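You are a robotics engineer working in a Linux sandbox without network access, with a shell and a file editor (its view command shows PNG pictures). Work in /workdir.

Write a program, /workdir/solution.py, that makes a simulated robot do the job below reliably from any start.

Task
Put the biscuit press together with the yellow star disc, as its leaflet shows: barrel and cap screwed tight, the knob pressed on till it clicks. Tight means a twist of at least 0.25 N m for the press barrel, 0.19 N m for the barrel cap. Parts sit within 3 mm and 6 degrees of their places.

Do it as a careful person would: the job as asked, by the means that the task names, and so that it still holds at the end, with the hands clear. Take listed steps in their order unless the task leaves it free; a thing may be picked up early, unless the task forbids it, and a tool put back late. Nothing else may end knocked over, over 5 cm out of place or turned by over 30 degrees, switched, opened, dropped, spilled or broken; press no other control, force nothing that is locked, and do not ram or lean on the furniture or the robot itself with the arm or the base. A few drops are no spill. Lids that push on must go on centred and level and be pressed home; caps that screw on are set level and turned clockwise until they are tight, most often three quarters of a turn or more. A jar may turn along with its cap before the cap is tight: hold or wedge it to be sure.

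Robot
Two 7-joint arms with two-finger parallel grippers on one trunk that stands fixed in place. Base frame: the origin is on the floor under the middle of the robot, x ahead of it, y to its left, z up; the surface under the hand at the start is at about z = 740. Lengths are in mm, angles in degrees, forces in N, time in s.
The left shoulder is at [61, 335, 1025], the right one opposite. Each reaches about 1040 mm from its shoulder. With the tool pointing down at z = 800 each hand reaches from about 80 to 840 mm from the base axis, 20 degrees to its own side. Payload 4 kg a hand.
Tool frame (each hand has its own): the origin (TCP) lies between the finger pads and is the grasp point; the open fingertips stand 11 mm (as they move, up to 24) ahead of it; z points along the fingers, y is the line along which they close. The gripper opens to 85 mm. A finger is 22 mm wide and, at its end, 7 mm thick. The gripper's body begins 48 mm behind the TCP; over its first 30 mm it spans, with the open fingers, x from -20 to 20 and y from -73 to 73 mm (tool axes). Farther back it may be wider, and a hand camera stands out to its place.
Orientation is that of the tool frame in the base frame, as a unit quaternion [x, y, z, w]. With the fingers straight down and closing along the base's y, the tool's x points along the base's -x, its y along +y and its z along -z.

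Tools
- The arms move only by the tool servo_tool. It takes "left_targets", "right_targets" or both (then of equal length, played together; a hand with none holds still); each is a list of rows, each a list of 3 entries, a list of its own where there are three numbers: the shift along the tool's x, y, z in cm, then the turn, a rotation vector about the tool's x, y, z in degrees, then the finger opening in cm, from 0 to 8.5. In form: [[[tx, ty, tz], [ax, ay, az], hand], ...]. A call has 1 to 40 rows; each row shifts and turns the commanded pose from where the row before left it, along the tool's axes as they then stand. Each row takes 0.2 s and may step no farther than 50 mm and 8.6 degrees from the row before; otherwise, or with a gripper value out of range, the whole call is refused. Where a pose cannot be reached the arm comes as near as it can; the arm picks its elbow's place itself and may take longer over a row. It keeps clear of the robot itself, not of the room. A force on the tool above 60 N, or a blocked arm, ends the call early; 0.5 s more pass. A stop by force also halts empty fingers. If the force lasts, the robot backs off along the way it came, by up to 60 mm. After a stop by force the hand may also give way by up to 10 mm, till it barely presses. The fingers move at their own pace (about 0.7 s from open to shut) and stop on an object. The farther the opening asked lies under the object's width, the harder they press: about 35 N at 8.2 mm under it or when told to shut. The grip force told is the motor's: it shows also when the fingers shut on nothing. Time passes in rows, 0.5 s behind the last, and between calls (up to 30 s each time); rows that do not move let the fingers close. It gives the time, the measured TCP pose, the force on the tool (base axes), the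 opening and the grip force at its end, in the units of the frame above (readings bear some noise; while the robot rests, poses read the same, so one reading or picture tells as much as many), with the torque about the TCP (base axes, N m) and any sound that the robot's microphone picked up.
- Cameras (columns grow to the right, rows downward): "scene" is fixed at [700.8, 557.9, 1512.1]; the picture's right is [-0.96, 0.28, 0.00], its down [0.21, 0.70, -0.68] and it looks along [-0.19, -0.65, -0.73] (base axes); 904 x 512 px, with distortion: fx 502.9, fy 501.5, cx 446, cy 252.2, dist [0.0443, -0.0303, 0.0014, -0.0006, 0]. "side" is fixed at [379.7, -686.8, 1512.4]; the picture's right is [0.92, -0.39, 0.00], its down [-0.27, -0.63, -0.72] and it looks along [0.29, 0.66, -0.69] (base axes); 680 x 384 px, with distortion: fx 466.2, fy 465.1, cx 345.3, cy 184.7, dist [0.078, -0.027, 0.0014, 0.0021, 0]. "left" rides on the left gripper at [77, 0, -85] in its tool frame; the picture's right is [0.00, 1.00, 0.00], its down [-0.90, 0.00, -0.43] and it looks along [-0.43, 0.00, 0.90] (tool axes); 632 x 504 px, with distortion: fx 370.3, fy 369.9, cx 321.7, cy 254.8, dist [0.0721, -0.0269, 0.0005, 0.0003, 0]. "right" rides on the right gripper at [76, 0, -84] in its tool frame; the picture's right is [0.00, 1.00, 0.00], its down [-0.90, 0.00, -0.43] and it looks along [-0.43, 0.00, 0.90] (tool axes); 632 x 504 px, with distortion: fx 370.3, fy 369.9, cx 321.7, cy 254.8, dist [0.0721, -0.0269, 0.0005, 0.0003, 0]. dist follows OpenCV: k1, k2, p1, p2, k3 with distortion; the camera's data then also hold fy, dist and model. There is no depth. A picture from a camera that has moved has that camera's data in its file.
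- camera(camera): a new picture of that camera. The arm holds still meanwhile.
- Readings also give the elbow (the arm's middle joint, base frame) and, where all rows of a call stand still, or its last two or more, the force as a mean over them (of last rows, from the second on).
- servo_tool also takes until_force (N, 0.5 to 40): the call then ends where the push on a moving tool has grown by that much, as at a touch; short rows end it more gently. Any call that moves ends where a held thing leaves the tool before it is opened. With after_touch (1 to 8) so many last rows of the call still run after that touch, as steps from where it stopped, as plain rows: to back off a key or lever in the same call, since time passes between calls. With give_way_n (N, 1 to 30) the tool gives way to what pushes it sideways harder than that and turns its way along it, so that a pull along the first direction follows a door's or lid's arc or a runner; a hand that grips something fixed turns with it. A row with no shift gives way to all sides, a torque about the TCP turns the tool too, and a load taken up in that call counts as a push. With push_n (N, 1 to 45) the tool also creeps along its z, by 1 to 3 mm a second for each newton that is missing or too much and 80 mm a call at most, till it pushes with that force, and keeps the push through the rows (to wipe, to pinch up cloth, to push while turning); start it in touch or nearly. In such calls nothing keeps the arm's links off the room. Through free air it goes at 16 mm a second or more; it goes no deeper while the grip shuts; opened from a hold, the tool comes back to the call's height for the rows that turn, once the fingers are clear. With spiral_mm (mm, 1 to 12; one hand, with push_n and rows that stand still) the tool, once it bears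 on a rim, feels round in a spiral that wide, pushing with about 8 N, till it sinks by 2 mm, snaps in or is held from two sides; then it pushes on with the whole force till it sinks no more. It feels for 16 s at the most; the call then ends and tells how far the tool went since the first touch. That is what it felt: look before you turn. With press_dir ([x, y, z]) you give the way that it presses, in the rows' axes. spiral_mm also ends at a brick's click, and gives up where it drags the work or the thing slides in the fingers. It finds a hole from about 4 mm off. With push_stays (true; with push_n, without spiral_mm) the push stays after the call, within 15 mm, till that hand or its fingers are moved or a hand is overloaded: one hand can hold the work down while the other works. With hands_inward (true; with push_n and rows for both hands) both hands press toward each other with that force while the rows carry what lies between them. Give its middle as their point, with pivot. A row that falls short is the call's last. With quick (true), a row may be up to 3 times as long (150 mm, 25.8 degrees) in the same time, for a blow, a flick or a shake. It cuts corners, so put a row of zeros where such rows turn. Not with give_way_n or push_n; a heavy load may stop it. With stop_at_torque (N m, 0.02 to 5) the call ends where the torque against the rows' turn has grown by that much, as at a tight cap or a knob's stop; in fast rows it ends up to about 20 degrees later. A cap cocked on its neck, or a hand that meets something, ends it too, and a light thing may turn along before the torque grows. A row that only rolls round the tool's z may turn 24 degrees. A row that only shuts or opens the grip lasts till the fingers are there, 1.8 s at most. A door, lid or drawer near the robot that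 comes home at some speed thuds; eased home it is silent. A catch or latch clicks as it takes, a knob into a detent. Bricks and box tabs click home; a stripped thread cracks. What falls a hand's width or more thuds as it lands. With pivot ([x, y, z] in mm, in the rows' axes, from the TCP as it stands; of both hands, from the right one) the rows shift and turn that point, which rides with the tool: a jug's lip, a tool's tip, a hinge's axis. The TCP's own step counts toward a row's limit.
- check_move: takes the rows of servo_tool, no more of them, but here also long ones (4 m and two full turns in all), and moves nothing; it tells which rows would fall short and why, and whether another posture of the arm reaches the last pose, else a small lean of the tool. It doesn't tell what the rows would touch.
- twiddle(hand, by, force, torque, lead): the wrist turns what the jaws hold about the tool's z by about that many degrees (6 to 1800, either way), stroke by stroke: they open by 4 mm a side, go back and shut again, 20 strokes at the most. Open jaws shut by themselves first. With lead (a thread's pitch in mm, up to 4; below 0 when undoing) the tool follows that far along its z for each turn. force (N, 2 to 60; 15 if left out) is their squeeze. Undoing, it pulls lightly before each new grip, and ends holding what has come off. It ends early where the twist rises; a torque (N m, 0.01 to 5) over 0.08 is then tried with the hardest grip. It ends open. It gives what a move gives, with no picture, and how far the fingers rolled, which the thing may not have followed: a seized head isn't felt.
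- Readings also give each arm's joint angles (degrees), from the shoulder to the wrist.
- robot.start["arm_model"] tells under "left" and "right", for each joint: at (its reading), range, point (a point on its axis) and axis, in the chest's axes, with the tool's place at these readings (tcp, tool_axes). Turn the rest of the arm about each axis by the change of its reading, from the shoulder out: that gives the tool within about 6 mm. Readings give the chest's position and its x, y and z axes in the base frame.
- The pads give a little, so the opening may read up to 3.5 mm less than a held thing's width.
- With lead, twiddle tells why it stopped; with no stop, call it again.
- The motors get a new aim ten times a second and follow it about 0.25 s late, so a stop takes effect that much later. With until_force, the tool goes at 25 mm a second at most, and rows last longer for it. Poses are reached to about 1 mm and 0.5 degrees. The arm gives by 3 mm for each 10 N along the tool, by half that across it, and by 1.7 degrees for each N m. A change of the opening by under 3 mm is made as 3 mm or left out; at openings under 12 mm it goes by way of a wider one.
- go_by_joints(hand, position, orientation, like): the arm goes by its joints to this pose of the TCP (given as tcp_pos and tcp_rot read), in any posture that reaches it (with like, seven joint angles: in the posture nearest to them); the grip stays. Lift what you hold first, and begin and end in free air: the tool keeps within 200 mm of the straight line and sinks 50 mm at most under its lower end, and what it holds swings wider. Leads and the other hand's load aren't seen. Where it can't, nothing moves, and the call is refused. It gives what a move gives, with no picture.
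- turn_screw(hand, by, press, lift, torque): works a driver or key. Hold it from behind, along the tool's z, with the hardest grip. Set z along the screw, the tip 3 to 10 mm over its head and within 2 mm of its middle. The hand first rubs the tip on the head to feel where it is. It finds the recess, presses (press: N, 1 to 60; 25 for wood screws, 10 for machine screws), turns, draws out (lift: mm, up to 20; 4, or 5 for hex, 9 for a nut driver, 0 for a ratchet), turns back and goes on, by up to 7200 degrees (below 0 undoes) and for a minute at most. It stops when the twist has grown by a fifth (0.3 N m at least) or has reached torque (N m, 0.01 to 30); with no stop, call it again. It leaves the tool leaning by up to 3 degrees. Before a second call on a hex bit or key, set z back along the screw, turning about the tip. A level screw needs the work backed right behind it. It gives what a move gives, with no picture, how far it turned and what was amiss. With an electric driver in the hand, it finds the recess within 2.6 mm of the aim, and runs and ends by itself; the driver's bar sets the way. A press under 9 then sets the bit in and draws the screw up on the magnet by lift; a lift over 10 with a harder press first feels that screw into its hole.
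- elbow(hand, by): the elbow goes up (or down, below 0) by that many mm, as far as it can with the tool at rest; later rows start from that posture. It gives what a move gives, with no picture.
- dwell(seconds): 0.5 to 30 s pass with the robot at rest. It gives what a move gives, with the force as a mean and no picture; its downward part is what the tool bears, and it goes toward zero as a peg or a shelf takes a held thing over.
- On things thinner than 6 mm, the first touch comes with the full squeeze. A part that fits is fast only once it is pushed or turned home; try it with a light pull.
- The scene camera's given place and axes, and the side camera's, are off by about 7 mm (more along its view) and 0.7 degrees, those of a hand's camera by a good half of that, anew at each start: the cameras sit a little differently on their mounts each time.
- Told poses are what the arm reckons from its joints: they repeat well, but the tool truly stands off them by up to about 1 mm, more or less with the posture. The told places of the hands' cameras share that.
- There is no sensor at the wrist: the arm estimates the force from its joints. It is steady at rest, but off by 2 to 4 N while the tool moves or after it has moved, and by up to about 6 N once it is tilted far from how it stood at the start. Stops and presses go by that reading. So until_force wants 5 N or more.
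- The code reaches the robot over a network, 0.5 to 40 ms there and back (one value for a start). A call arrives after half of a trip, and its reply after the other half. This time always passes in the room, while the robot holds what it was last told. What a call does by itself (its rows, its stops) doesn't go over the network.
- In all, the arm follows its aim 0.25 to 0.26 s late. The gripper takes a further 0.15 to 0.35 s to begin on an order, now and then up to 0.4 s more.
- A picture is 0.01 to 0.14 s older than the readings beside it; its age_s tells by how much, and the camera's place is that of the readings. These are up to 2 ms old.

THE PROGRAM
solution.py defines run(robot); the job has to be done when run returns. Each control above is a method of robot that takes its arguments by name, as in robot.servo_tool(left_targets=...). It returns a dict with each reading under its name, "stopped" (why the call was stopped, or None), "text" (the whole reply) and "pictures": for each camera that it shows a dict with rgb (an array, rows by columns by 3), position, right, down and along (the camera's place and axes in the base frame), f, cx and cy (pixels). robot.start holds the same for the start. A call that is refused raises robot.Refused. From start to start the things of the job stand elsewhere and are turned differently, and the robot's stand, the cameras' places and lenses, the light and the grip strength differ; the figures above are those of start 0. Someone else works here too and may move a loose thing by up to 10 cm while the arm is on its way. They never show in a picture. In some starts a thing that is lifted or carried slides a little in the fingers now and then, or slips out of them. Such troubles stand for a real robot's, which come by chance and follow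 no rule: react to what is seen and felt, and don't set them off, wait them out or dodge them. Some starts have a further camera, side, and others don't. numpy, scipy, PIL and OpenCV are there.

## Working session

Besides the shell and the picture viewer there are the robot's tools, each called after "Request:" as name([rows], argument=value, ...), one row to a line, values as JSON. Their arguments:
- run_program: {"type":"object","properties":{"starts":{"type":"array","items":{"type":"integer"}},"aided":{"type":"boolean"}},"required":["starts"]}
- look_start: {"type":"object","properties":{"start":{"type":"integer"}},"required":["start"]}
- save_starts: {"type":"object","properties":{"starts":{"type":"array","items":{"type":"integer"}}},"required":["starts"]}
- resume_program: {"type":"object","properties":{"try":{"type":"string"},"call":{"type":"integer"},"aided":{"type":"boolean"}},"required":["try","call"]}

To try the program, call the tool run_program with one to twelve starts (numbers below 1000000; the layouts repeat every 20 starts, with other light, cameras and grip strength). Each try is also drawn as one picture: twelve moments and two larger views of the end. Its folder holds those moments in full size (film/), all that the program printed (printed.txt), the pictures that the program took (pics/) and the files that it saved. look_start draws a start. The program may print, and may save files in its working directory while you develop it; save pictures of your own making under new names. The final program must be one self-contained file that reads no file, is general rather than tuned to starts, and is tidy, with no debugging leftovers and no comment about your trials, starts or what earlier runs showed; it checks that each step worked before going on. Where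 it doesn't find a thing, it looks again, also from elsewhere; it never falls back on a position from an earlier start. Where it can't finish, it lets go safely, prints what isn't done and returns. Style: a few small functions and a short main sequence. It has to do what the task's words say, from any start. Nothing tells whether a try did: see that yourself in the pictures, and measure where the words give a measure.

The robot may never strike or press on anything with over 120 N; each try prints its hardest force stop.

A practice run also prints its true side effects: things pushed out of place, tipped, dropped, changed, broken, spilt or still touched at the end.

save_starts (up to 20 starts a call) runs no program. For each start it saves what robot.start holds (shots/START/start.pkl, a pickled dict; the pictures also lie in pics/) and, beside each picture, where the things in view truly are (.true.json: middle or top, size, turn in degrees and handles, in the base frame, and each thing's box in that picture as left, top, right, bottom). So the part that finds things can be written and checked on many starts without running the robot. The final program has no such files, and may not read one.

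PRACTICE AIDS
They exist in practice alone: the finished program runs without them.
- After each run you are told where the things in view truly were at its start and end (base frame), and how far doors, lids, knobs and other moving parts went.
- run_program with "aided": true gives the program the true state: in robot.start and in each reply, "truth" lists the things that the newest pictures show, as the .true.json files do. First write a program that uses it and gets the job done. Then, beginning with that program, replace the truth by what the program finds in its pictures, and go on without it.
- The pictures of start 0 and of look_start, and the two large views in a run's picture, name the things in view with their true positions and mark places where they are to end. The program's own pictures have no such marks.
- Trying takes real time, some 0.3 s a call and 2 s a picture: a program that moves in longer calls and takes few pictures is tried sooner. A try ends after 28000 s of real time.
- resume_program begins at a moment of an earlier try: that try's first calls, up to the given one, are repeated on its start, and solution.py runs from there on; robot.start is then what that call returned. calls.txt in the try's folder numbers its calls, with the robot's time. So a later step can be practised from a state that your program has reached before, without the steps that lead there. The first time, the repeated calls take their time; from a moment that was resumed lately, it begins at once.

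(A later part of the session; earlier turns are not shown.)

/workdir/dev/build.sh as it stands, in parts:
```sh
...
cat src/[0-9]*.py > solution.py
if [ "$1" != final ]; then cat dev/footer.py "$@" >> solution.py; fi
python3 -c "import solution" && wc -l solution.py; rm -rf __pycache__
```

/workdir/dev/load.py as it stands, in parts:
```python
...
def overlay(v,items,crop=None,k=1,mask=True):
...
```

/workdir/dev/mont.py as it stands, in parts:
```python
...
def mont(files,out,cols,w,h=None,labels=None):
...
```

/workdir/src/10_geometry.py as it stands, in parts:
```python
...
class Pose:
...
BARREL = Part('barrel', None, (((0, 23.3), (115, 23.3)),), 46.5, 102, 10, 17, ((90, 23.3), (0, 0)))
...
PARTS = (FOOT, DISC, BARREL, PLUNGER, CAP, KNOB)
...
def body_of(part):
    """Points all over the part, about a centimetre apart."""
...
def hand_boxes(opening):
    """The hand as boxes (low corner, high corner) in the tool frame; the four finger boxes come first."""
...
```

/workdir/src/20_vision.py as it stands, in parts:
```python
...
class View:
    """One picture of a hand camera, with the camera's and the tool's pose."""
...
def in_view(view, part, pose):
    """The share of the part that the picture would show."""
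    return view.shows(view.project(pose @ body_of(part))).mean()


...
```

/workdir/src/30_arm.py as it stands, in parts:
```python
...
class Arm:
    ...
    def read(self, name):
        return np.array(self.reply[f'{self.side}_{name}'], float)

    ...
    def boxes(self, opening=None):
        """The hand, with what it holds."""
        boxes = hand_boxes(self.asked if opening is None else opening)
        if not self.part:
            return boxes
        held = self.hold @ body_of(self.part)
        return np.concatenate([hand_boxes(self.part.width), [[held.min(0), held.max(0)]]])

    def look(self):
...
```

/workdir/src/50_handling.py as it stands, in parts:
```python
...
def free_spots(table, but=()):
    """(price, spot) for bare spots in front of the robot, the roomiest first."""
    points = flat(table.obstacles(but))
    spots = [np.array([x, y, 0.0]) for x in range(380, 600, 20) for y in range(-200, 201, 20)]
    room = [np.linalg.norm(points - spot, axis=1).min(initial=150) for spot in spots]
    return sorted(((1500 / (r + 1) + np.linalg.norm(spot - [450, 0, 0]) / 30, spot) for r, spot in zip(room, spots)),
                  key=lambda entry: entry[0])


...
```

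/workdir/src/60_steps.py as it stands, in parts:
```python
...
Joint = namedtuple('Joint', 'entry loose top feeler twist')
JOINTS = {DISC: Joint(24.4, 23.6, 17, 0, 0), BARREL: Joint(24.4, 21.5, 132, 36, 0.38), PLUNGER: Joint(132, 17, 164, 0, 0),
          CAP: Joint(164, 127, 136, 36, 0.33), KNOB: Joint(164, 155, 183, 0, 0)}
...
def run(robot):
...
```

```bash
cd /workdir && cut -c1-250 runs/014_start5/log.txt | head -190
```

```text
   0.0 c0  view 0 left
   0.0 c0  view 1 right
   0.0 c0  > survey 
   8.9 c1    . L servo 17  [329.7 410.4 270.7] yaw 120 lean 0.3 w 85.2 F [0.8, -0.2, -1.5] J [-31   0 -14 114   0  67  78] 
  12.5 c3    . R servo 15  [ 634.9 -209.8  299.8] yaw -100 lean 0.2 w 85.2 F [-1.6, 0.4, 1.4] J [ -1  44 -34  48  22  93  56] 
  12.5 c4    view 2 right
  17.1 c5    . R servo 11  [ 330.3 -411.8  270.7] yaw -120 lean 0.1 w 85.2 F [-1.0, 0.1, 0.6] J [-47   0 -29 114   0  66  78] 
  20.2 c7    . L servo 12  [606.9 110.7 298.1] yaw 40 lean 0.5 w 85.2 F [0.6, 0.6, -1.2] J [  9  45 -35  47  24  94 106] 
  20.2 c8    view 3 left
  20.2 c8  = survey barrel [ 538.4 -162.3   23.3] ax [-0.9  0.5  0. ]; cap [475.5 -26.1  -0. ] ax [0. 0. 1.]; yellow disc [ 688.6 -290.9   19. ] ax [0. 0. 1.]; knob [ 730.9 -202.7    0. ] ax [0. 0. 1.]; foot [635.6 -77.3  -0. ] ax [0. 0. 1.]; plunger
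  20.2 c8  > feel_table left
  24.8 c10    . L servo 12  [380.6 119.5  44.3] yaw 105 lean 0.2 w 0.0 F [0.4, 0.6, 0.7] J [ 22  36 -15 118  18  29  25] 
  28.9 c11    . L servo 28 {'until_force': 6} [381.  119.3  24. ] yaw 105 lean 0.0 w 0.0 F [0.7, -1.0, -0.2] J [ 24  38 -13 118  19  26  24] stopped in row 18 (left hand): force lies on the row's line, as far along as the tool got
  30.1 c12    . L servo 3  [380.5 120.   54.3] yaw 105 lean 0.2 w 0.0 F [1.4, 0.4, -2.0] J [ 22  34 -15 117  17  30  26] 
  30.1 c12  > feel_table right
  32.8 c13    . L servo 11  [330.3 409.7 269.5] yaw 120 lean 0.3 w 0.0 F [-0.8, -0.2, 0.5] J [-25   0  -8 114   0  66  77] 
  37.1 c15    . R servo 19  [378.9 121.   44.8] yaw -90 lean 0.3 w 0.0 F [-0.5, 0.4, 1.7] J [ 36  54 -34  81  34  55  11] 
  41.0 c16    . R servo 28 {'until_force': 6} [379.  120.2  24.3] yaw -90 lean 0.4 w 0.0 F [0.5, 0.7, 3.3] J [ 37  56 -33  82  35  53  10] stopped in row 17 (right hand): force lies on the row's line, as far along as the tool got
  42.1 c17    . R servo 3  [379.3 120.3  54.1] yaw -90 lean 0.1 w 0.0 F [0.3, -0.9, 1.5] J [ 36  54 -34  81  33  56  11] 
  42.1 c17  > place_foot 
  42.1 c17    > pick foot
  46.6 c19      . R servo 10  [635. -77.  79.] yaw -120 lean 0.1 w 83.6 F [-1.7, 0.3, 2.6] J [ 12  59 -30  60  27  68  21] 
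  46.6 c20      view 4 right
  46.6 c20      = see foot [635.4 -67.   -0. ] score 0.98 share 1.00 err [-2.6  6.   0.2] true [638.0, -73.0, 752.0] tilt 0 yaw -77.0
  47.7 c21      . R servo 2  [635.2 -67.   51. ] yaw -120 lean 0.1 w 83.6 F [-0.6, 0.4, 1.5] J [ 13  61 -29  60  28  65  20] 
  49.6 c22      . R servo 7 {'until_force': 10} [635.9 -66.9  23.9] yaw -120 lean 0.1 w 83.6 F [0.0, 0.1, 2.1] J [ 13  63 -28  61  28  62  20] 
  49.6 c23      view 5 right
  49.6 c23      = see foot [635.5 -67.4  -0. ] score 0.97 share 1.00 err [-2.5  5.6  0.2] true [638.0, -73.0, 752.0] tilt 0 yaw -77.0
  51.3 c24      . R servo 1  [635.9 -66.8  24.8] yaw -120 lean 0.1 w 58.0 F [-1.1, 0.0, 1.9] J [ 13  63 -28  61  28  62  20] 
  52.0 c25      . R servo 1  [635.9 -66.8  24.8] yaw -120 lean 0.1 w 58.0 F [-1.1, 0.3, 1.9] J [ 13  63 -28  61  28  62  20] 
  53.1 c26      . R servo 3  [635.1 -66.9  49.5] yaw -120 lean 0.1 w 58.0 F [-0.3, 1.1, 1.0] J [ 13  61 -28  60  27  65  20] 
  53.1 c26    > set_down right
  56.5 c28      . R servo 14  [381.  121.1  50. ] yaw -100 lean 0.2 w 58.0 F [0.1, 1.1, 0.4] J [ 38  53 -31  81  31  55   3] 
  56.5 c29      view 6 right
  57.5 c30      . R servo 2  [380.4 120.7  43.1] yaw -100 lean 0.2 w 58.0 F [-0.7, 0.4, 0.6] J [ 38  53 -31  82  31  53   3] 
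  61.3 c31      . R servo 18 {'until_force': 6} [380.1 121.2  24.6] yaw -100 lean 0.3 w 58.0 F [-1.4, -0.3, 1.5] J [ 38  55 -30  82  32  51   2] stopped in row 17 (right hand): force lies on the row's line, as far along as the tool got
  63.4 c32      . R servo 1  [380.3 120.8  23.5] yaw -100 lean 0.3 w 82.4 F [-1.4, 0.3, 1.3] J [ 38  55 -30  82  32  51   2] 
  64.1 c33      . R servo 1  [380.2 120.8  23.5] yaw -100 lean 0.3 w 82.4 F [-1.4, 0.5, 1.2] J [ 38  55 -30  82  32  51   2] 
  65.4 c34      . R servo 4  [380.2 120.7  68.6] yaw -100 lean 0.2 w 82.4 F [0.0, 0.5, 0.1] J [ 38  51 -32  81  30  56   4] 
  65.4 c34  > calibrate left
  69.1 c35    . R servo 16  [ 328.3 -409.7  269.8] yaw -120 lean 0.3 w 82.4 F [-1.4, 1.2, 1.6] J [-41  -1 -23 114   0  66  77] 
  72.4 c36    . L servo 14  [353.  174.3 139.9] yaw 26 lean 0.2 w 84.8 F [-0.9, 0.3, 1.7] J [  3  21 -31 121  16  42 110] 
  72.4 c37    view 7 left
  72.4 c37    = see foot [376.6 108.   -0. ] score 0.99 share 1.00 err [-2.4 -9.   0.2] true [379.0, 117.0, 752.0] tilt 0 yaw -57.0
  73.9 c38    . L servo 4  [376.9 108.6  54.3] yaw 24 lean 0.3 w 84.8 F [-0.6, -0.1, 0.6] J [ 18  36 -23 116  26  33  96] 
  73.9 c39    view 8 left
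  73.9 c39    = see foot [376.9 107.7  -0. ] score 0.99 share 1.00 err [-2.1 -9.3  0.2] true [379.0, 117.0, 752.0] tilt 0 yaw -57.0
  77.2 c40    . L servo 13  [410.  122.1  70.4] yaw 114 lean 0.3 w 84.8 F [1.0, -0.3, -2.2] J [ 29  33  -2 112   1  35  34] 
  77.2 c41    view 9 left
  77.2 c41    = see foot [387.6 114.3  -0. ] score 0.97 share 1.00 err [ 8.6 -2.7  0.2] true [379.0, 117.0, 752.0] tilt 0 yaw -57.0
  80.6 c42    . L servo 14  [387.  114.3  54.7] yaw -154 lean 0.3 w 84.8 F [-0.7, 1.0, 0.1] J [ 50  35  24 117 -26  33 -34] 
  80.6 c43    view 10 left
  80.6 c43    = see foot [381.  124.3  -0. ] score 1.00 share 1.00 err [2.  7.3 0.2] true [379.0, 117.0, 752.0] tilt 0 yaw -57.0
  82.6 c44    . L servo 6  [408.6  70.1 140. ] yaw -153 lean 0.3 w 84.8 F [0.4, 2.2, -0.5] J [ 57  30  30 104 -18  52 -46] 
  82.6 c45    view 11 left
  82.6 c45    = see foot [380.8 124.5  -0. ] score 1.00 share 1.00 err [1.8 7.5 0.2] true [379.0, 117.0, 752.0] tilt 0 yaw -57.0
  82.6 c45    = camera_error_from [6.1 4.1 0.6] [-0.2, 0.24, -0.24] foot [379.  116.1   0. ] res 0.48
  82.6 c45  > calibrate right
  86.1 c46    . L servo 13  [329.5 410.9 269.1] yaw 120 lean 0.1 w 84.8 F [-0.7, -0.4, -1.6] J [ 21  -2  37 116   1  66  76] 
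  90.2 c47    . R servo 17  [382.8 176.2 140.2] yaw -5 lean 0.3 w 85.2 F [-0.6, -0.4, 1.6] J [ 37  56 -48  64  40  76  94] 
  90.2 c48    view 12 right
  90.2 c48    = see foot [374.8 112.9  -0. ] score 1.00 share 1.00 err [-4.2 -4.1  0.2] true [379.0, 117.0, 752.0] tilt 0 yaw -57.0
  91.6 c49    . R servo 4  [374.7 112.5  55.9] yaw -5 lean 0.2 w 85.2 F [0.3, 0.1, 0.8] J [ 30  57 -47  83  45  60  88] 
  91.6 c50    view 13 right
  91.6 c50    = see foot [374.9 113.9  -0. ] score 0.98 share 1.00 err [-4.1 -3.1  0.2] true [379.0, 117.0, 752.0] tilt 0 yaw -57.0
  94.9 c51    . R servo 13  [340.1 117.1  70. ] yaw -95 lean 0.6 w 85.2 F [-0.2, 1.0, 0.7] J [ 44  47 -25  87  24  51   8] 
  94.9 c52    view 14 right
  94.9 c52    = see foot [375.2 121.7  -0. ] score 0.96 share 1.00 err [-3.8  4.7  0.2] true [379.0, 117.0, 752.0] tilt 0 yaw -57.0
  98.2 c53    . R servo 13  [374.9 121.9  54.7] yaw 175 lean 0.5 w 85.2 F [-0.2, 0.5, 0.9] J [ 53  48  -3  82   2  50 -61] 
  98.2 c54    view 15 right
  98.2 c54    = see foot [382.8 121.5  -0. ] score 1.00 share 1.00 err [3.8 4.5 0.2] true [379.0, 117.0, 752.0] tilt 0 yaw -57.0
  99.7 c55    . R servo 4  [377.4  61.3 140.2] yaw 175 lean 0.1 w 85.2 F [-0.1, 0.5, 1.8] J [ 49  36  -3  89   2  56 -58] 
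  99.7 c56    view 16 right
  99.7 c56    = see foot [382.6 122.6  -0. ] score 1.00 share 1.00 err [3.6 5.6 0.2] true [379.0, 117.0, 752.0] tilt 0 yaw -57.0
  99.7 c56    = camera_error_from [3.7 3.9 3.9] [0.2, 0.2, 0.13] foot [378.7 117.7   0. ] res 0.55
  99.7 c56  > insert yellow disc
  99.7 c56    > pick yellow disc
 103.8 c58      . R servo 14  [ 688.1 -291.    97.2] yaw -140 lean 0.2 w 62.4 F [0.8, -0.3, 2.1] J [ -2  55 -13  59  12  67  30] 
 103.8 c59      view 17 right
 103.8 c59      = see yellow disc [ 693.5 -294.8   19. ] score 0.95 share 1.00 err [-0.5  0.2  0.5] true [694.0, -295.0, 761.0] tilt 0 yaw 78.0
 104.8 c60      . R servo 2  [ 693.8 -294.6   69.4] yaw -140 lean 0.2 w 62.4 F [-0.4, 0.8, 0.9] J [ -2  58 -13  59  12  65  30] 
 106.7 c61      . R servo 7 {'until_force': 10} [ 693.6 -295.1   41.8] yaw -140 lean 0.3 w 62.4 F [-0.4, 0.6, 1.4] J [ -3  60 -13  60  13  62  30] 
 106.7 c62      view 18 right
 106.7 c62      = see yellow disc [ 693.9 -294.8   19. ] score 0.93 share 1.00 err [-0.1  0.2  0.5] true [694.0, -295.0, 761.0] tilt 0 yaw 78.0
 108.2 c63      . R servo 1  [ 693.6 -295.1   41.9] yaw -140 lean 0.3 w 46.4 F [-0.3, 0.3, 1.3] J [ -3  60 -13  60  13  62  30] 
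 108.9 c64      . R servo 1  [ 693.6 -295.1   41.9] yaw -140 lean 0.3 w 46.4 F [-0.5, 0.6, 1.4] J [ -3  60 -13  60  13  62  30] 
 110.0 c65      . R servo 3  [ 693.  -295.    67.4] yaw -140 lean 0.3 w 46.4 F [-0.4, 1.1, 1.6] J [ -3  58 -13  59  12  64  30] 
 114.6 c67    . R servo 20  [314.5  97.8  70.9] yaw -90 lean 0.3 w 46.4 F [0.0, 0.0, 2.4] J [ 44  44 -25  94  23  48  12] 
 114.6 c68    view 19 right
 114.6 c68    > measure_hold 
 114.6 c68    = measure_hold yellow disc moved [-0.3  0.5  1. ] (underside [-0.3  0.4  1. ]) turned [0.7 0.1 0. ] scores 0.93 err [ 0.2  0.1 -1.6] true [314.0, 98.0, 791.0] tilt 1 yaw 127.0
 114.6 c68    = see foot [378.9 117.6   0. ] score 1.00 share 1.00 err [-0.1  0.6  0.2] true [379.0, 117.0, 752.0] tilt 0 yaw -57.0
 115.9 c69    . R servo 3  [378.6 117.7  59.6] yaw -90 lean 0.7 w 46.4 F [-0.1, 1.9, 1.5] J [ 42  50 -24  82  24  52  18] 
 117.0 c70    . R servo 3 {'until_force': 10} [378.3 117.2  52.4] yaw -90 lean 0.9 w 46.4 F [0.9, 0.9, 1.5] J [ 42  50 -24  84  24  50  17] 
 118.0 c71    . R servo 2 {'until_force': 10} [378.4 117.4  51.5] yaw -90 lean 0.4 w 46.4 F [0.1, -0.1, 1.6] J [ 41  50 -24  83  24  51  18] 
 118.8 c72    . R servo 2 {'until_force': 10} [378.3 117.3  51.5] yaw -90 lean 0.4 w 46.4 F [0.2, -0.2, 1.5] J [ 41  50 -24  83  24  51  18] 
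 120.8 c73    . R servo 7 {'until_force': 6} [378.  117.3  47. ] yaw -90 lean 0.8 w 46.4 F [-0.8, 0.3, 1.7] J [ 42  50 -23  84  24  50  17] stopped in row 7 (right hand): force lies on the row's line, as far along as the tool got
 121.8 c74    . R servo 2  [378.1 117.3  47.9] yaw -90 lean 0.8 w 46.4 F [-0.9, -0.4, 1.3] J [ 42  50 -23  84  24  50  17] 
 122.9 c75    . R servo 1  [378.1 117.3  47.9] yaw -90 lean 0.8 w 60.8 F [-1.2, -0.3, 1.7] J [ 42  50 -23  84  24  50  17] 
 123.6 c76    . R servo 1  [378.1 117.3  47.9] yaw -90 lean 0.8 w 60.8 F [-0.8, -0.6, 1.5] J [ 42  50 -23  84  24  50  17] 
 124.9 c77    . R servo 4  [378.1 117.6  87.8] yaw -90 lean 0.9 w 60.8 F [-0.9, 0.5, 0.8] J [ 41  47 -25  82  23  55  18] 
 124.9 c77  > fasten yellow disc
 124.9 c77    > feel_top yellow disc
 125.8 c79      . R servo 2  [378.9 116.9  87.6] yaw -90 lean 0.3 w 60.8 F [-0.4, 1.1, 2.6] J [ 41  48 -25  81  22  56  19] 
 125.8 c80      view 20 right
 125.8 c80      = see foot [378.8 117.7   0. ] score 1.00 share 1.00 err [-0.2  0.7  0.2] true [379.0, 117.0, 752.0] tilt 0 yaw -57.0
 127.4 c81      . R servo 2  [379.  118.1  74.1] yaw -90 lean 0.3 w 0.0 F [-1.0, 0.1, 0.6] J [ 41  49 -25  81  22  55  19] 
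 128.1 c82      . R servo 1  [379.  118.1  74.3] yaw -90 lean 0.1 w 0.0 F [-0.8, 0.2, 0.5] J [ 41  49 -25  81  22  55  19] 
 128.8 c83      . R servo 1  [379.  118.1  74.2] yaw -90 lean 0.3 w 0.0 F [-0.9, 0.2, 0.5] J [ 41  49 -25  81  22  55  19] 
 134.4 c84      . R servo 27 {'until_force': 6} [378.7 118.4  40.9] yaw -90 lean 0.2 w 0.0 F [-0.5, 0.2, 1.7] J [ 42  52 -24  82  24  51  18] stopped in row 26 (right hand): force lies on the row's line, as far along as the tool got
 135.7 c85      . R servo 4  [379.1 117.6  87.8] yaw -90 lean 0.1 w 0.0 F [0.1, -0.3, 0.1] J [ 41  48 -25  81  22  56  20] 
 135.7 c85    = feel_top -0.4
 135.7 c85  > insert barrel
 135.7 c85    > pick barrel
 138.5 c87      . R servo 10  [ 532.3 -158.3   87.5] yaw -30 lean 30.1 w 72.8 F [-1.5, -0.6, 0.3] J [-14  68 -56  65  26  84 117] 
 138.5 c88      view 21 right
 138.5 c88      = see barrel [ 543.4 -167.1   23.3] score 0.81 share 1.00 err [-0.6  0.4  0.3] true [494.0, -139.0, 763.0] tilt 90 yaw -30.0
 139.7 c89      . R servo 2  [ 537.4 -163.3   62. ] yaw -30 lean 30.3 w 72.8 F [-1.2, 1.1, 1.2] J [-13  70 -55  64  27  84 118] 
 141.6 c90      . R servo 7 {'until_force': 10} [ 536.8 -163.9   32.7] yaw -30 lean 29.8 w 72.8 F [-0.6, 1.9, 0.5] J [-13  72 -54  66  28  80 119] 
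 141.6 c91      view 22 right
 141.6 c91      = see barrel [ 543.6 -166.9   23.3] score 0.90 share 0.83 err [-0.4  0.6  0.3] true [494.0, -139.0, 763.0] tilt 90 yaw -30.0
 143.0 c92      . R servo 1  [ 536.9 -163.9   32.9] yaw -30 lean 29.8 w 46.8 F [-0.5, 1.6, 0.6] J [-13  72 -54  66  28  80 119] 
 143.8 c93      . R servo 1  [ 536.9 -163.9   32.9] yaw -30 lean 29.8 w 46.8 F [-0.5, 1.9, 0.9] J [-13  72 -54  66  28  80 119] 
 144.8 c94      . R servo 3  [ 537.  -163.9   58.6] yaw -30 lean 29.6 w 46.8 F [-0.1, 2.9, -0.9] J [-13  70 -55  65  27  82 118] 
 144.8 c94    > set_down right
 144.8 c94      TROUBLE in set_down there is no way to set the barrel down
 144.8 c94  > withdraw 
 146.5 c95    . R servo 5  [ 537.4 -163.9  122.8] yaw -30 lean 29.6 w 46.8 F [-0.6, 2.0, 0.8] J [-13  65 -56  63  24  88 118] 
 146.5 c95  > insert barrel
 146.5 c95    > set_down right
 146.5 c95      TROUBLE in set_down there is no way to set the barrel down
 146.5 c95  > withdraw 
 148.1 c96    . R servo 5  [ 537.1 -163.7  187.8] yaw -30 lean 29.6 w 46.8 F [-0.2, 0.4, -0.4] J [-13  61 -59  58  23  96 116] 
 148.1 c96  > insert barrel
 148.1 c96    > set_down right
 148.1 c96      TROUBLE in set_down there is no way to set the barrel down
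 148.1 c96  > withdraw 
 149.7 c97    . R servo 5  [ 537.6 -163.8  252.6] yaw -30 lean 29.6 w 46.8 F [-0.1, 0.9, -0.4] J [-11  58 -60  51  20 104 116] 
 149.7 c97  > insert barrel
 149.7 c97    > set_down right
 149.7 c97      TROUBLE in set_down there is no way to set the barrel down
 149.7 c97  > withdraw 
 149.7 c97  > insert barrel
 149.7 c97    > set_down right
 149.7 c97      TROUBLE in set_down there is no way to set the barrel down
 149.7 c97  > withdraw 
 149.7 c97  > insert barrel
 149.7 c97    > set_down right
 149.7 c97      TROUBLE in set_down there is no way to set the barrel down
 149.7 c97  > withdraw 
 149.7 c97  > insert barrel
 149.7 c97    > set_down right
 149.7 c97      TROUBLE in set_down there is no way to set the barrel down
 149.7 c97  > withdraw 
 153.4 c98  . R servo 14  [ 330.5 -411.1  270.5] yaw -120 lean 0.3 w 46.8 F [0.0, 1.9, 0.2] J [-69   1 -52 113   1  67  77] 
```

View /workdir/runs/014_start5/film.png

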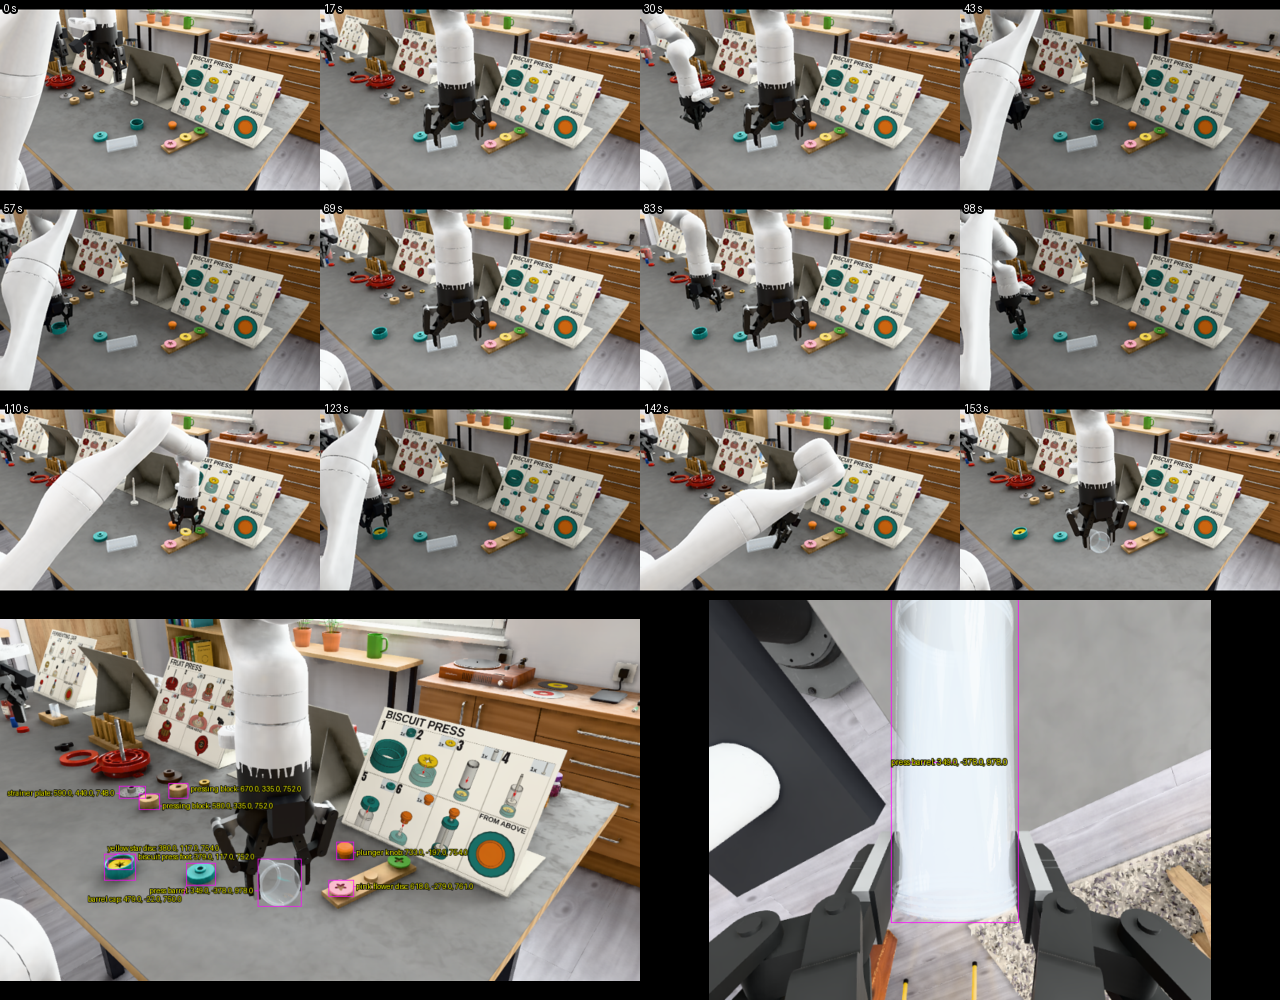

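```bash
cd /workdir && cut -c1-200 runs/003_start5/printed.txt | grep -v '^\[' | tail -42; cat > dev/v.py <<'E'
"""Loads the logged views of a run."""
from load import *
import pickle, mont
BY={p.name:p for p in PARTS}
def views(run):
    out=[]
    for e in pickle.load(open(f'/workdir/runs/{run}/views.pkl','rb')):
        rgb=cv2.imdecode(np.frombuffer(e['png'],np.uint8),1)
        arm=types.SimpleNamespace(table=e['table'],camera_error=Pose(*e['error']),mount=Pose(*e['mount']),opening=e['w'],camera_doubt=e['doubt'])
        v=View(dict(e['pic'],rgb=rgb),arm); v.raw=rgb; v.e=e
        v.places={BY[k]:Pose(*q) for k,q in e['places'].items()}; v.part=BY.get(e['part']); v.hold=Pose(*e['hold']) if e['hold'] else None
        out.append(v)
    return out
def show(run,ns,cols=3,w=632):
    V=views(run); ims=[]
    for n in ns:
        v=V[n]; items=[(p,q) for p,q in v.places.items() if in_view(v,p,q)>0.3]+([(v.part,v.tool@v.hold)] if v.part else [])
        ims.append(overlay(v,items,mask=False))
    mont.mont(ims,'/workdir/dev/m1.png',cols,w,int(w*504/632),ns)
if __name__=='__main__':
    show(sys.argv[1],[int(a) for a in sys.argv[2:]])
E
cd dev && python3 v.py 014_start5 2 3 18 19 20 22
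```

```text
right still [ 400.3 -279.   770.1] F [0.3 1.2 1.7] T [-0.22  0.11 -0.15] w 0.0 18.8 t 46.7 None
right move [ 400 -280  740] -> [ 400.2 -280.1  763.9] dR [0. 0. 0.] F [-0.3  0.5  2.3] T [-0.17  0.08  0.05] w 0.0 18.3 t 48.5 stopped in row 6 (right hand): the force on the tool changed by as much a
time: 48.5
right still [ 400.3 -280.   763.9] F [-0.2  0.5  1.6] T [-0.16  0.07  0.06] w 0.0 18.8 t 49.4 None
right move [ 400 -280  850] -> [ 400.1 -279.6  850. ] dR [ 0.   -0.23  0.  ] F [-1.2 -0.7  0.9] T [ 0.05 -0.25 -0.1 ] w 84.8 0.3 t 50.5 None J [-31.5  34.6 -56.2 120.7  41.1  46.  129.5]
right move [ 694. -295.  850.] -> [ 694.1 -294.2  847.9] dR [-0.23  0.57 -0.11] F [-1.   0.9  1.7] T [-0.24 -0.08  0.09] w 60.0 0.1 t 52.7 None J [-14.   62.8 -48.3  54.5  42.4  78.  155.7]
right move [ 694. -295.  781.] -> [ 694.6 -295.9  781.4] dR [ 0.34 -0.23 -0.11] F [-0.9 -0.4  1.5] T [ 0.03 -0.21  0.01] w 60.0 0.1 t 53.6 None J [-14.3  66.7 -45.7  59.1  44.9  69.7 153.3]
right move [ 694. -295.  781.] -> [ 693.6 -295.2  781.1] dR [-0.11  0.23  0.34] F [-0.4 -1.5  2.2] T [ 0.23 -0.09  0.04] w 60.0 0.1 t 54.3 None J [-14.4  66.8 -45.9  58.8  44.5  70.  153.1]
right still [ 693.6 -295.   781.1] F [-0.5 -1.3  2.1] T [ 0.2  -0.09  0.04] w 46.0 18.7 t 55.6 None
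right still [ 693.6 -295.   781.1] F [-0.2 -1.2  2.3] T [ 0.2  -0.06  0.03] w 46.0 19.7 t 56.5 None
right move [ 694. -295.  830.] -> [ 693.5 -295.4  830.5] dR [ 0.   -0.46 -0.11] F [0.5 0.9 0.2] T [-0.04  0.02 -0.02] w 46.0 19.8 t 57.5 None J [-14.9  63.4 -48.5  57.7  44.1  74.5 154. ]
right move [638. -73. 830.] -> [638.6 -73.2 829.9] dR [0.23 0.   0.  ] F [ 0.1 -0.4  1.1] T [-0.08 -0.03  0.03] w 46.0 19.7 t 59.2 None J [  6.8  62.8 -45.9  57.3  41.7  74.2 134.3]
right move [638. -73. 795.] -> [637.1 -71.8 795.2] dR [-0.11  0.11 -0.23] F [-1.   2.1  1.1] T [-0.34 -0.14  0.02] w 46.0 19.1 t 60.0 None J [  6.2  65.6 -46.5  59.2  44.2  70.9 132.7]
right move [638. -73. 795.] -> [638.1 -73.4 795.1] dR [-0.34  0.23  0.34] F [1.5 0.7 1. ] T [-0.16  0.21  0.04] w 46.0 19.6 t 60.7 None J [  5.9  65.6 -46.5  59.2  44.   70.8 132.5]
right move [638. -73. 775.] -> [638.2 -72.7 786.7] dR [ 0.   -0.11 -0.11] F [-0.8  1.4  2.5] T [-0.23 -0.19  0.15] w 46.0 19.3 t 63.6 stopped in row 12 (right hand): the force on the tool changed by a
{'name': 'yellow star disc', 'centre': [638.0, -73.0, 767.0], 'size': [47.0, 47.0, 5.0], 'yaw': 78.0, 'tilt': 1, 'foot_top_z': [764.0, 770.0]} {'name': 'biscuit press foot', 'centre': [638.0, -73.0, 7
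right move [638.2 -72.7 787.7] -> [638.1 -72.8 787.7] dR [ 0.   -0.11 -0.11] F [0.1 0.4 2. ] T [-0.1  -0.08  0.11] w 46.0 19.4 t 64.3 None J [  6.3  66.  -46.1  59.6  44.5  70.  132.5]
right still [638.2 -72.8 787.9] F [0.2 0.6 0.6] T [-0.11 -0.06  0.12] w 56.4 0.1 t 65.9 None
time: 65.9
left_tcp_pos: [400.1, 299.6, 1000.1]
left_tcp_rot: [0.0, 1.0, 0.0, 0.0]
left_wrist_force: [0.2, 0.3, -0.4]
left_mean force: [0.17, 0.37, -0.32]
left_ft_torque: [0.01, -0.13, -0.05]
left_gripper_width: 85.2
left_gripper_force: 0.2
left_joint angles: [-29.9, 11.1, -40.9, 106.1, 8.0, 65.6, 166.2]
left_elbow: [123.0, 374.0, 1438.1]
right_tcp_pos: [638.2, -72.8, 787.9]
right_tcp_rot: [0.003, 1.0, 0.0, 0.001]
right_wrist_force: [0.2, 0.6, 0.6]
right_mean force: [0.08, 0.71, 0.77]
right_ft_torque: [-0.11, -0.06, 0.12]
right_gripper_width: 56.4
right_gripper_force: 0.1
right_joint angles: [6.3, 66.0, -46.0, 59.6, 44.4, 69.9, 132.0]
right_elbow: [440.9, -295.2, 1200.0]
right joints allow a turn about the tool's z of: [350.0, -50.0]
chest position: [-0.1, -0.1, 1024.5]
chest axes: [[1.0, 0.0, 0.0], [0.0, 1.0, 0.0], [0.0, 0.0, 1.0]]
right move [638. -73. 830.] -> [637.9 -73.6 830.1] dR [ 0.    0.   -0.11] F [-1.   1.3  1.9] T [-0.24 -0.25 -0.04] w 56.4 0.0 t 66.9 None J [  6.3  63.  -47.   57.6  42.7  74.4 133.9]
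{'name': 'yellow star disc', 'centre': [638.0, -73.0, 754.0], 'size': [47.0, 47.0, 5.0], 'yaw': 79.0, 'tilt': 0, 'foot_top_z': [752.0, 757.0]} {'name': 'biscuit press foot', 'centre': [638.0, -73.0, 7
```

View /workdir/dev/m1.png

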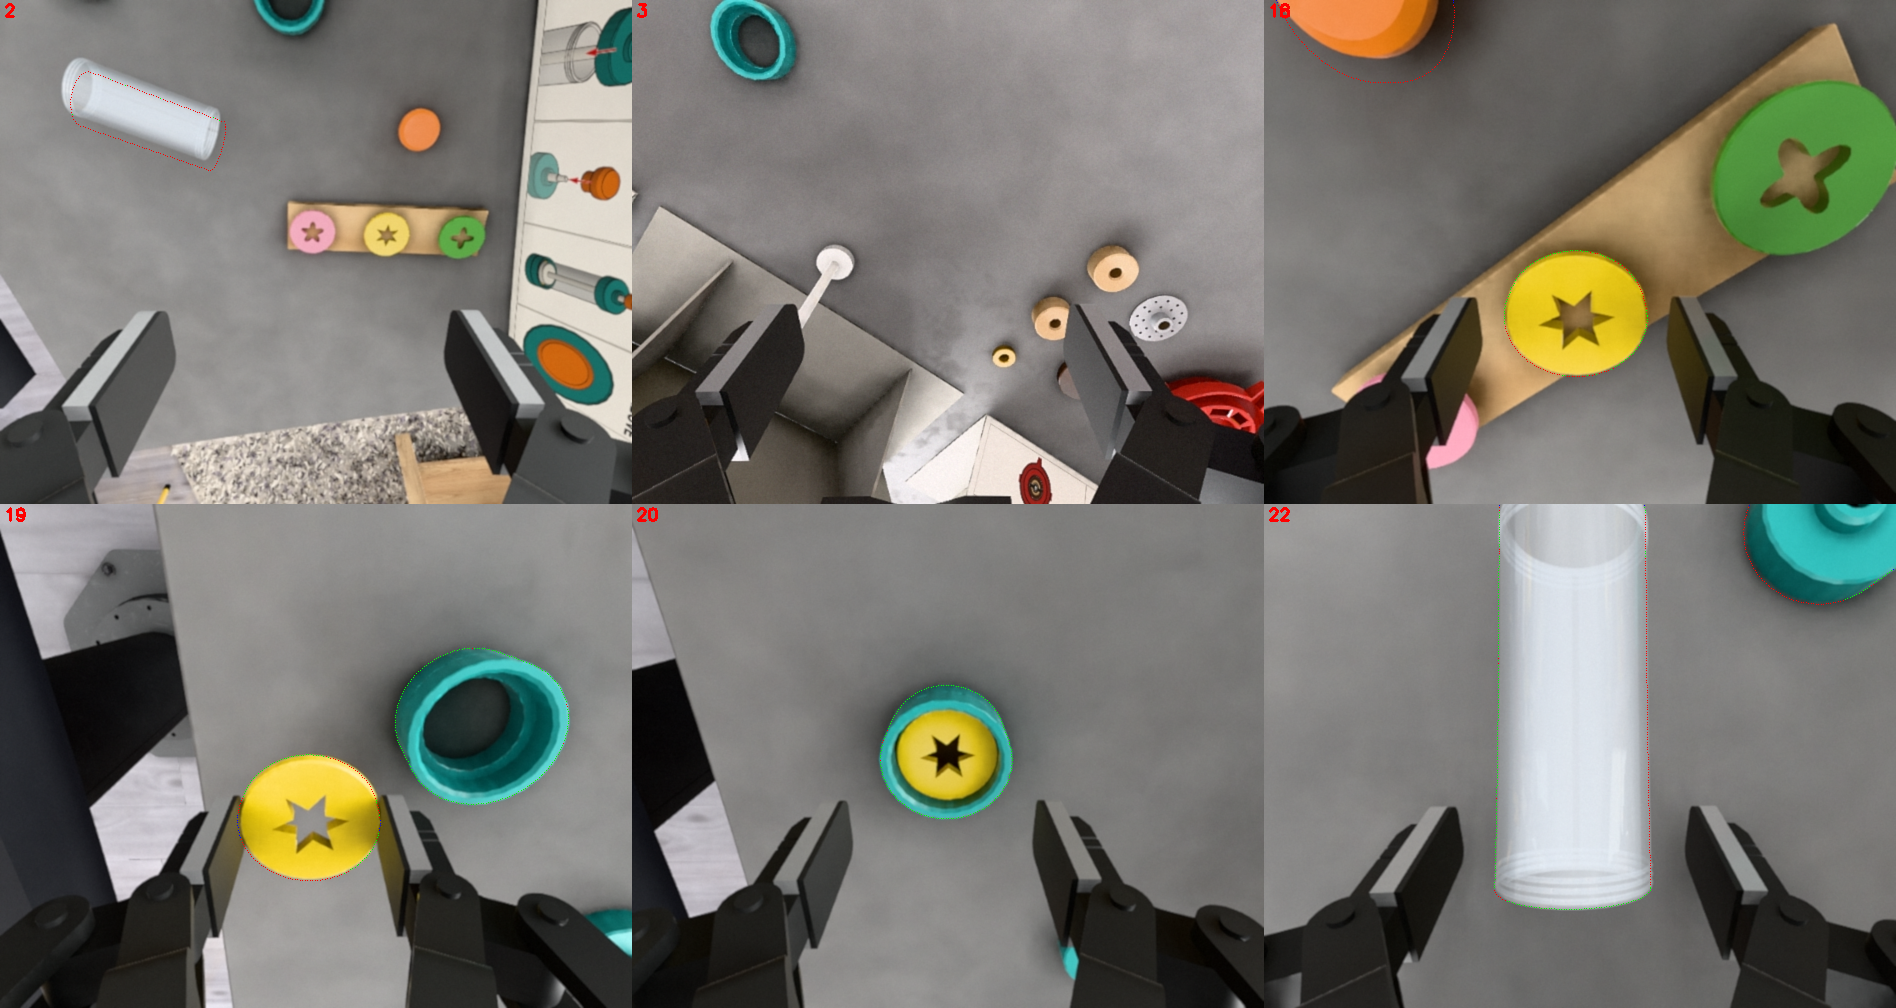

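```bash
cd /workdir && cat > dev/ed.py <<'E'
import os; os.chdir('/workdir')
g='src/10_geometry.py'; v='src/20_vision.py'; a='src/30_arm.py'; t='src/40_table.py'; h='src/50_handling.py'; s='src/60_steps.py'; f='dev/footer.py'
def sub(f,a,b,n=1):
    s=open(f).read(); assert s.count(a)>=1,(f,a); assert n==0 or s.count(a)==1,('many',f,a); open(f,'w').write(s.replace(a,b))
def between(f,a,b,new):
    s=open(f).read(); i=s.index(a); j=s.index(b,i+1) if b else len(s); open(f,'w').write(s[:i]+new+s[j:])
E
PYTHONPATH=dev python3 - <<'E'
from ed import *
sub(a,"""        held = self.hold @ body_of(self.part)
        return np.concatenate([hand_boxes(self.part.width), [[held.min(0), held.max(0)]]])
""","""        held = (self.hold @ body_of(self.part)).reshape(-1, 16, 3)
        return np.concatenate([hand_boxes(self.part.width), np.stack([held.min(1), held.max(1)], 1)])
""")
sub(s,"DISC: Joint(24.4, 23.6, 17, 0, 0), BARREL: Joint(24.4, 21.5,","DISC: Joint(25, 25, 17, 0, 0), BARREL: Joint(25, 21.8,")
sub(h,"np.linalg.norm(spot - [450, 0, 0]) / 30","np.linalg.norm(spot - [460, 0, 0]) / 20")
E
dev/build.sh
```

```text
1190 solution.py
```

Request:
run_program(starts=[5,2], aided=true)

```text
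start 5: the program ran to its end; ended at 152 s after 98 calls; force stops 0; side effects: bp barrel is still touched; picture: runs/015_start5/film.png
truly, at the start (base frame, mm): biscuit press foot middle [638.0, -73.0, 752.0], turned -77.0 degrees; yellow star disc middle [694.0, -295.0, 761.0], turned 78.0 degrees; press plunger middle [778.0, 93.0, 813.0], turned -135.0 degrees; press barrel middle [494.0, -139.0, 763.0], turned -30.0 degrees; barrel cap middle [479.0, -22.0, 750.0], turned -105.0 degrees; plunger knob middle [733.0, -197.0, 754.0], turned -58.0 degrees; pressing block middle [580.0, 335.0, 752.0], turned 90.0 degrees; pink flower disc middle [618.0, -279.0, 761.0], turned 78.0 degrees; pressing block middle [670.0, 335.0, 752.0], turned 90.0 degrees; disc rest middle [694.0, -295.0, 749.0], turned 168.0 degrees
truly, at the end (base frame, mm): biscuit press foot middle [380.0, 116.0, 752.0], turned -57.0 degrees; yellow star disc middle [379.0, 117.0, 754.0], turned 126.0 degrees; press plunger middle [778.0, 93.0, 813.0], turned -135.0 degrees; press barrel middle [347.0, -377.0, 977.0], turned 61.0 degrees; barrel cap middle [479.0, -22.0, 750.0], turned -105.0 degrees; plunger knob middle [733.0, -197.0, 754.0], turned -58.0 degrees; pressing block middle [580.0, 335.0, 752.0], turned 90.0 degrees; strainer plate middle [590.0, 440.0, 748.0], turned 90.0 degrees; pink flower disc middle [618.0, -279.0, 761.0], turned 78.0 degrees; pressing block middle [670.0, 335.0, 752.0], turned 90.0 degrees
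Trying again: there is no way to set the barrel down.
Trying again: there is no way to set the barrel down.
Trying again: there is no way to set the barrel down.
Trying again: there is no way to set the barrel down.
Trying again: there is no way to set the barrel down.
Trying again: there is no way to set the barrel down.
Not finished: there is no way to set the barrel down.
t=152 calls=98 views=23 cpu=16

start 2: the program ran to its end; ended at 237 s after 153 calls; force stops 0; side effects: bp barrel is still touched; picture: runs/015_start2/film.png
truly, at the start (base frame, mm): biscuit press foot middle [650.0, 178.0, 752.0], turned -165.0 degrees; yellow star disc middle [588.0, -277.0, 761.0], turned 92.0 degrees; press plunger middle [780.0, -49.0, 813.0], turned -141.0 degrees; press barrel middle [630.0, -71.0, 763.0], turned 177.0 degrees; barrel cap middle [656.0, -180.0, 750.0], turned -167.0 degrees; plunger knob middle [736.0, -206.0, 754.0], turned -171.0 degrees; pink flower disc middle [510.0, -280.0, 761.0], turned 92.0 degrees; disc rest middle [588.0, -277.0, 749.0], turned -178.0 degrees; green clover disc middle [666.0, -274.0, 761.0], turned 92.0 degrees; pressing block middle [580.0, 335.0, 752.0], turned 90.0 degrees; pressing block middle [670.0, 335.0, 752.0], turned 90.0 degrees; strainer plate middle [590.0, 440.0, 748.0], turned 90.0 degrees
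truly, at the end (base frame, mm): biscuit press foot middle [460.0, 42.0, 752.0], turned -175.0 degrees; yellow star disc middle [461.0, 42.0, 754.0], turned 137.0 degrees; press plunger middle [780.0, -49.0, 813.0], turned -141.0 degrees; press barrel middle [342.0, -388.0, 962.0], turned 60.0 degrees; barrel cap middle [656.0, -180.0, 750.0], turned -167.0 degrees; plunger knob middle [736.0, -206.0, 754.0], turned -171.0 degrees; pink flower disc middle [510.0, -280.0, 761.0], turned 92.0 degrees; pressing block middle [580.0, 335.0, 752.0], turned 90.0 degrees; strainer plate middle [590.0, 440.0, 748.0], turned 90.0 degrees; disc rest middle [588.0, -277.0, 749.0], turned -178.0 degrees; pressing block middle [670.0, 335.0, 752.0], turned 90.0 degrees; green clover disc middle [666.0, -274.0, 761.0], turned 92.0 degrees
Trying again: the foot is not seen where it was.
Trying again: the foot is not seen where it was.
Trying again: the foot is not seen where it was.
Trying again: there is no way to set the barrel down.
Trying again: there is no way to set the barrel down.
Trying again: there is no way to set the barrel down.
Trying again: there is no way to set the barrel down.
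Trying again: there is no way to set the barrel down.
Trying again: there is no way to set the barrel down.
Not finished: there is no way to set the barrel down.
t=237 calls=153 views=38 cpu=24
```

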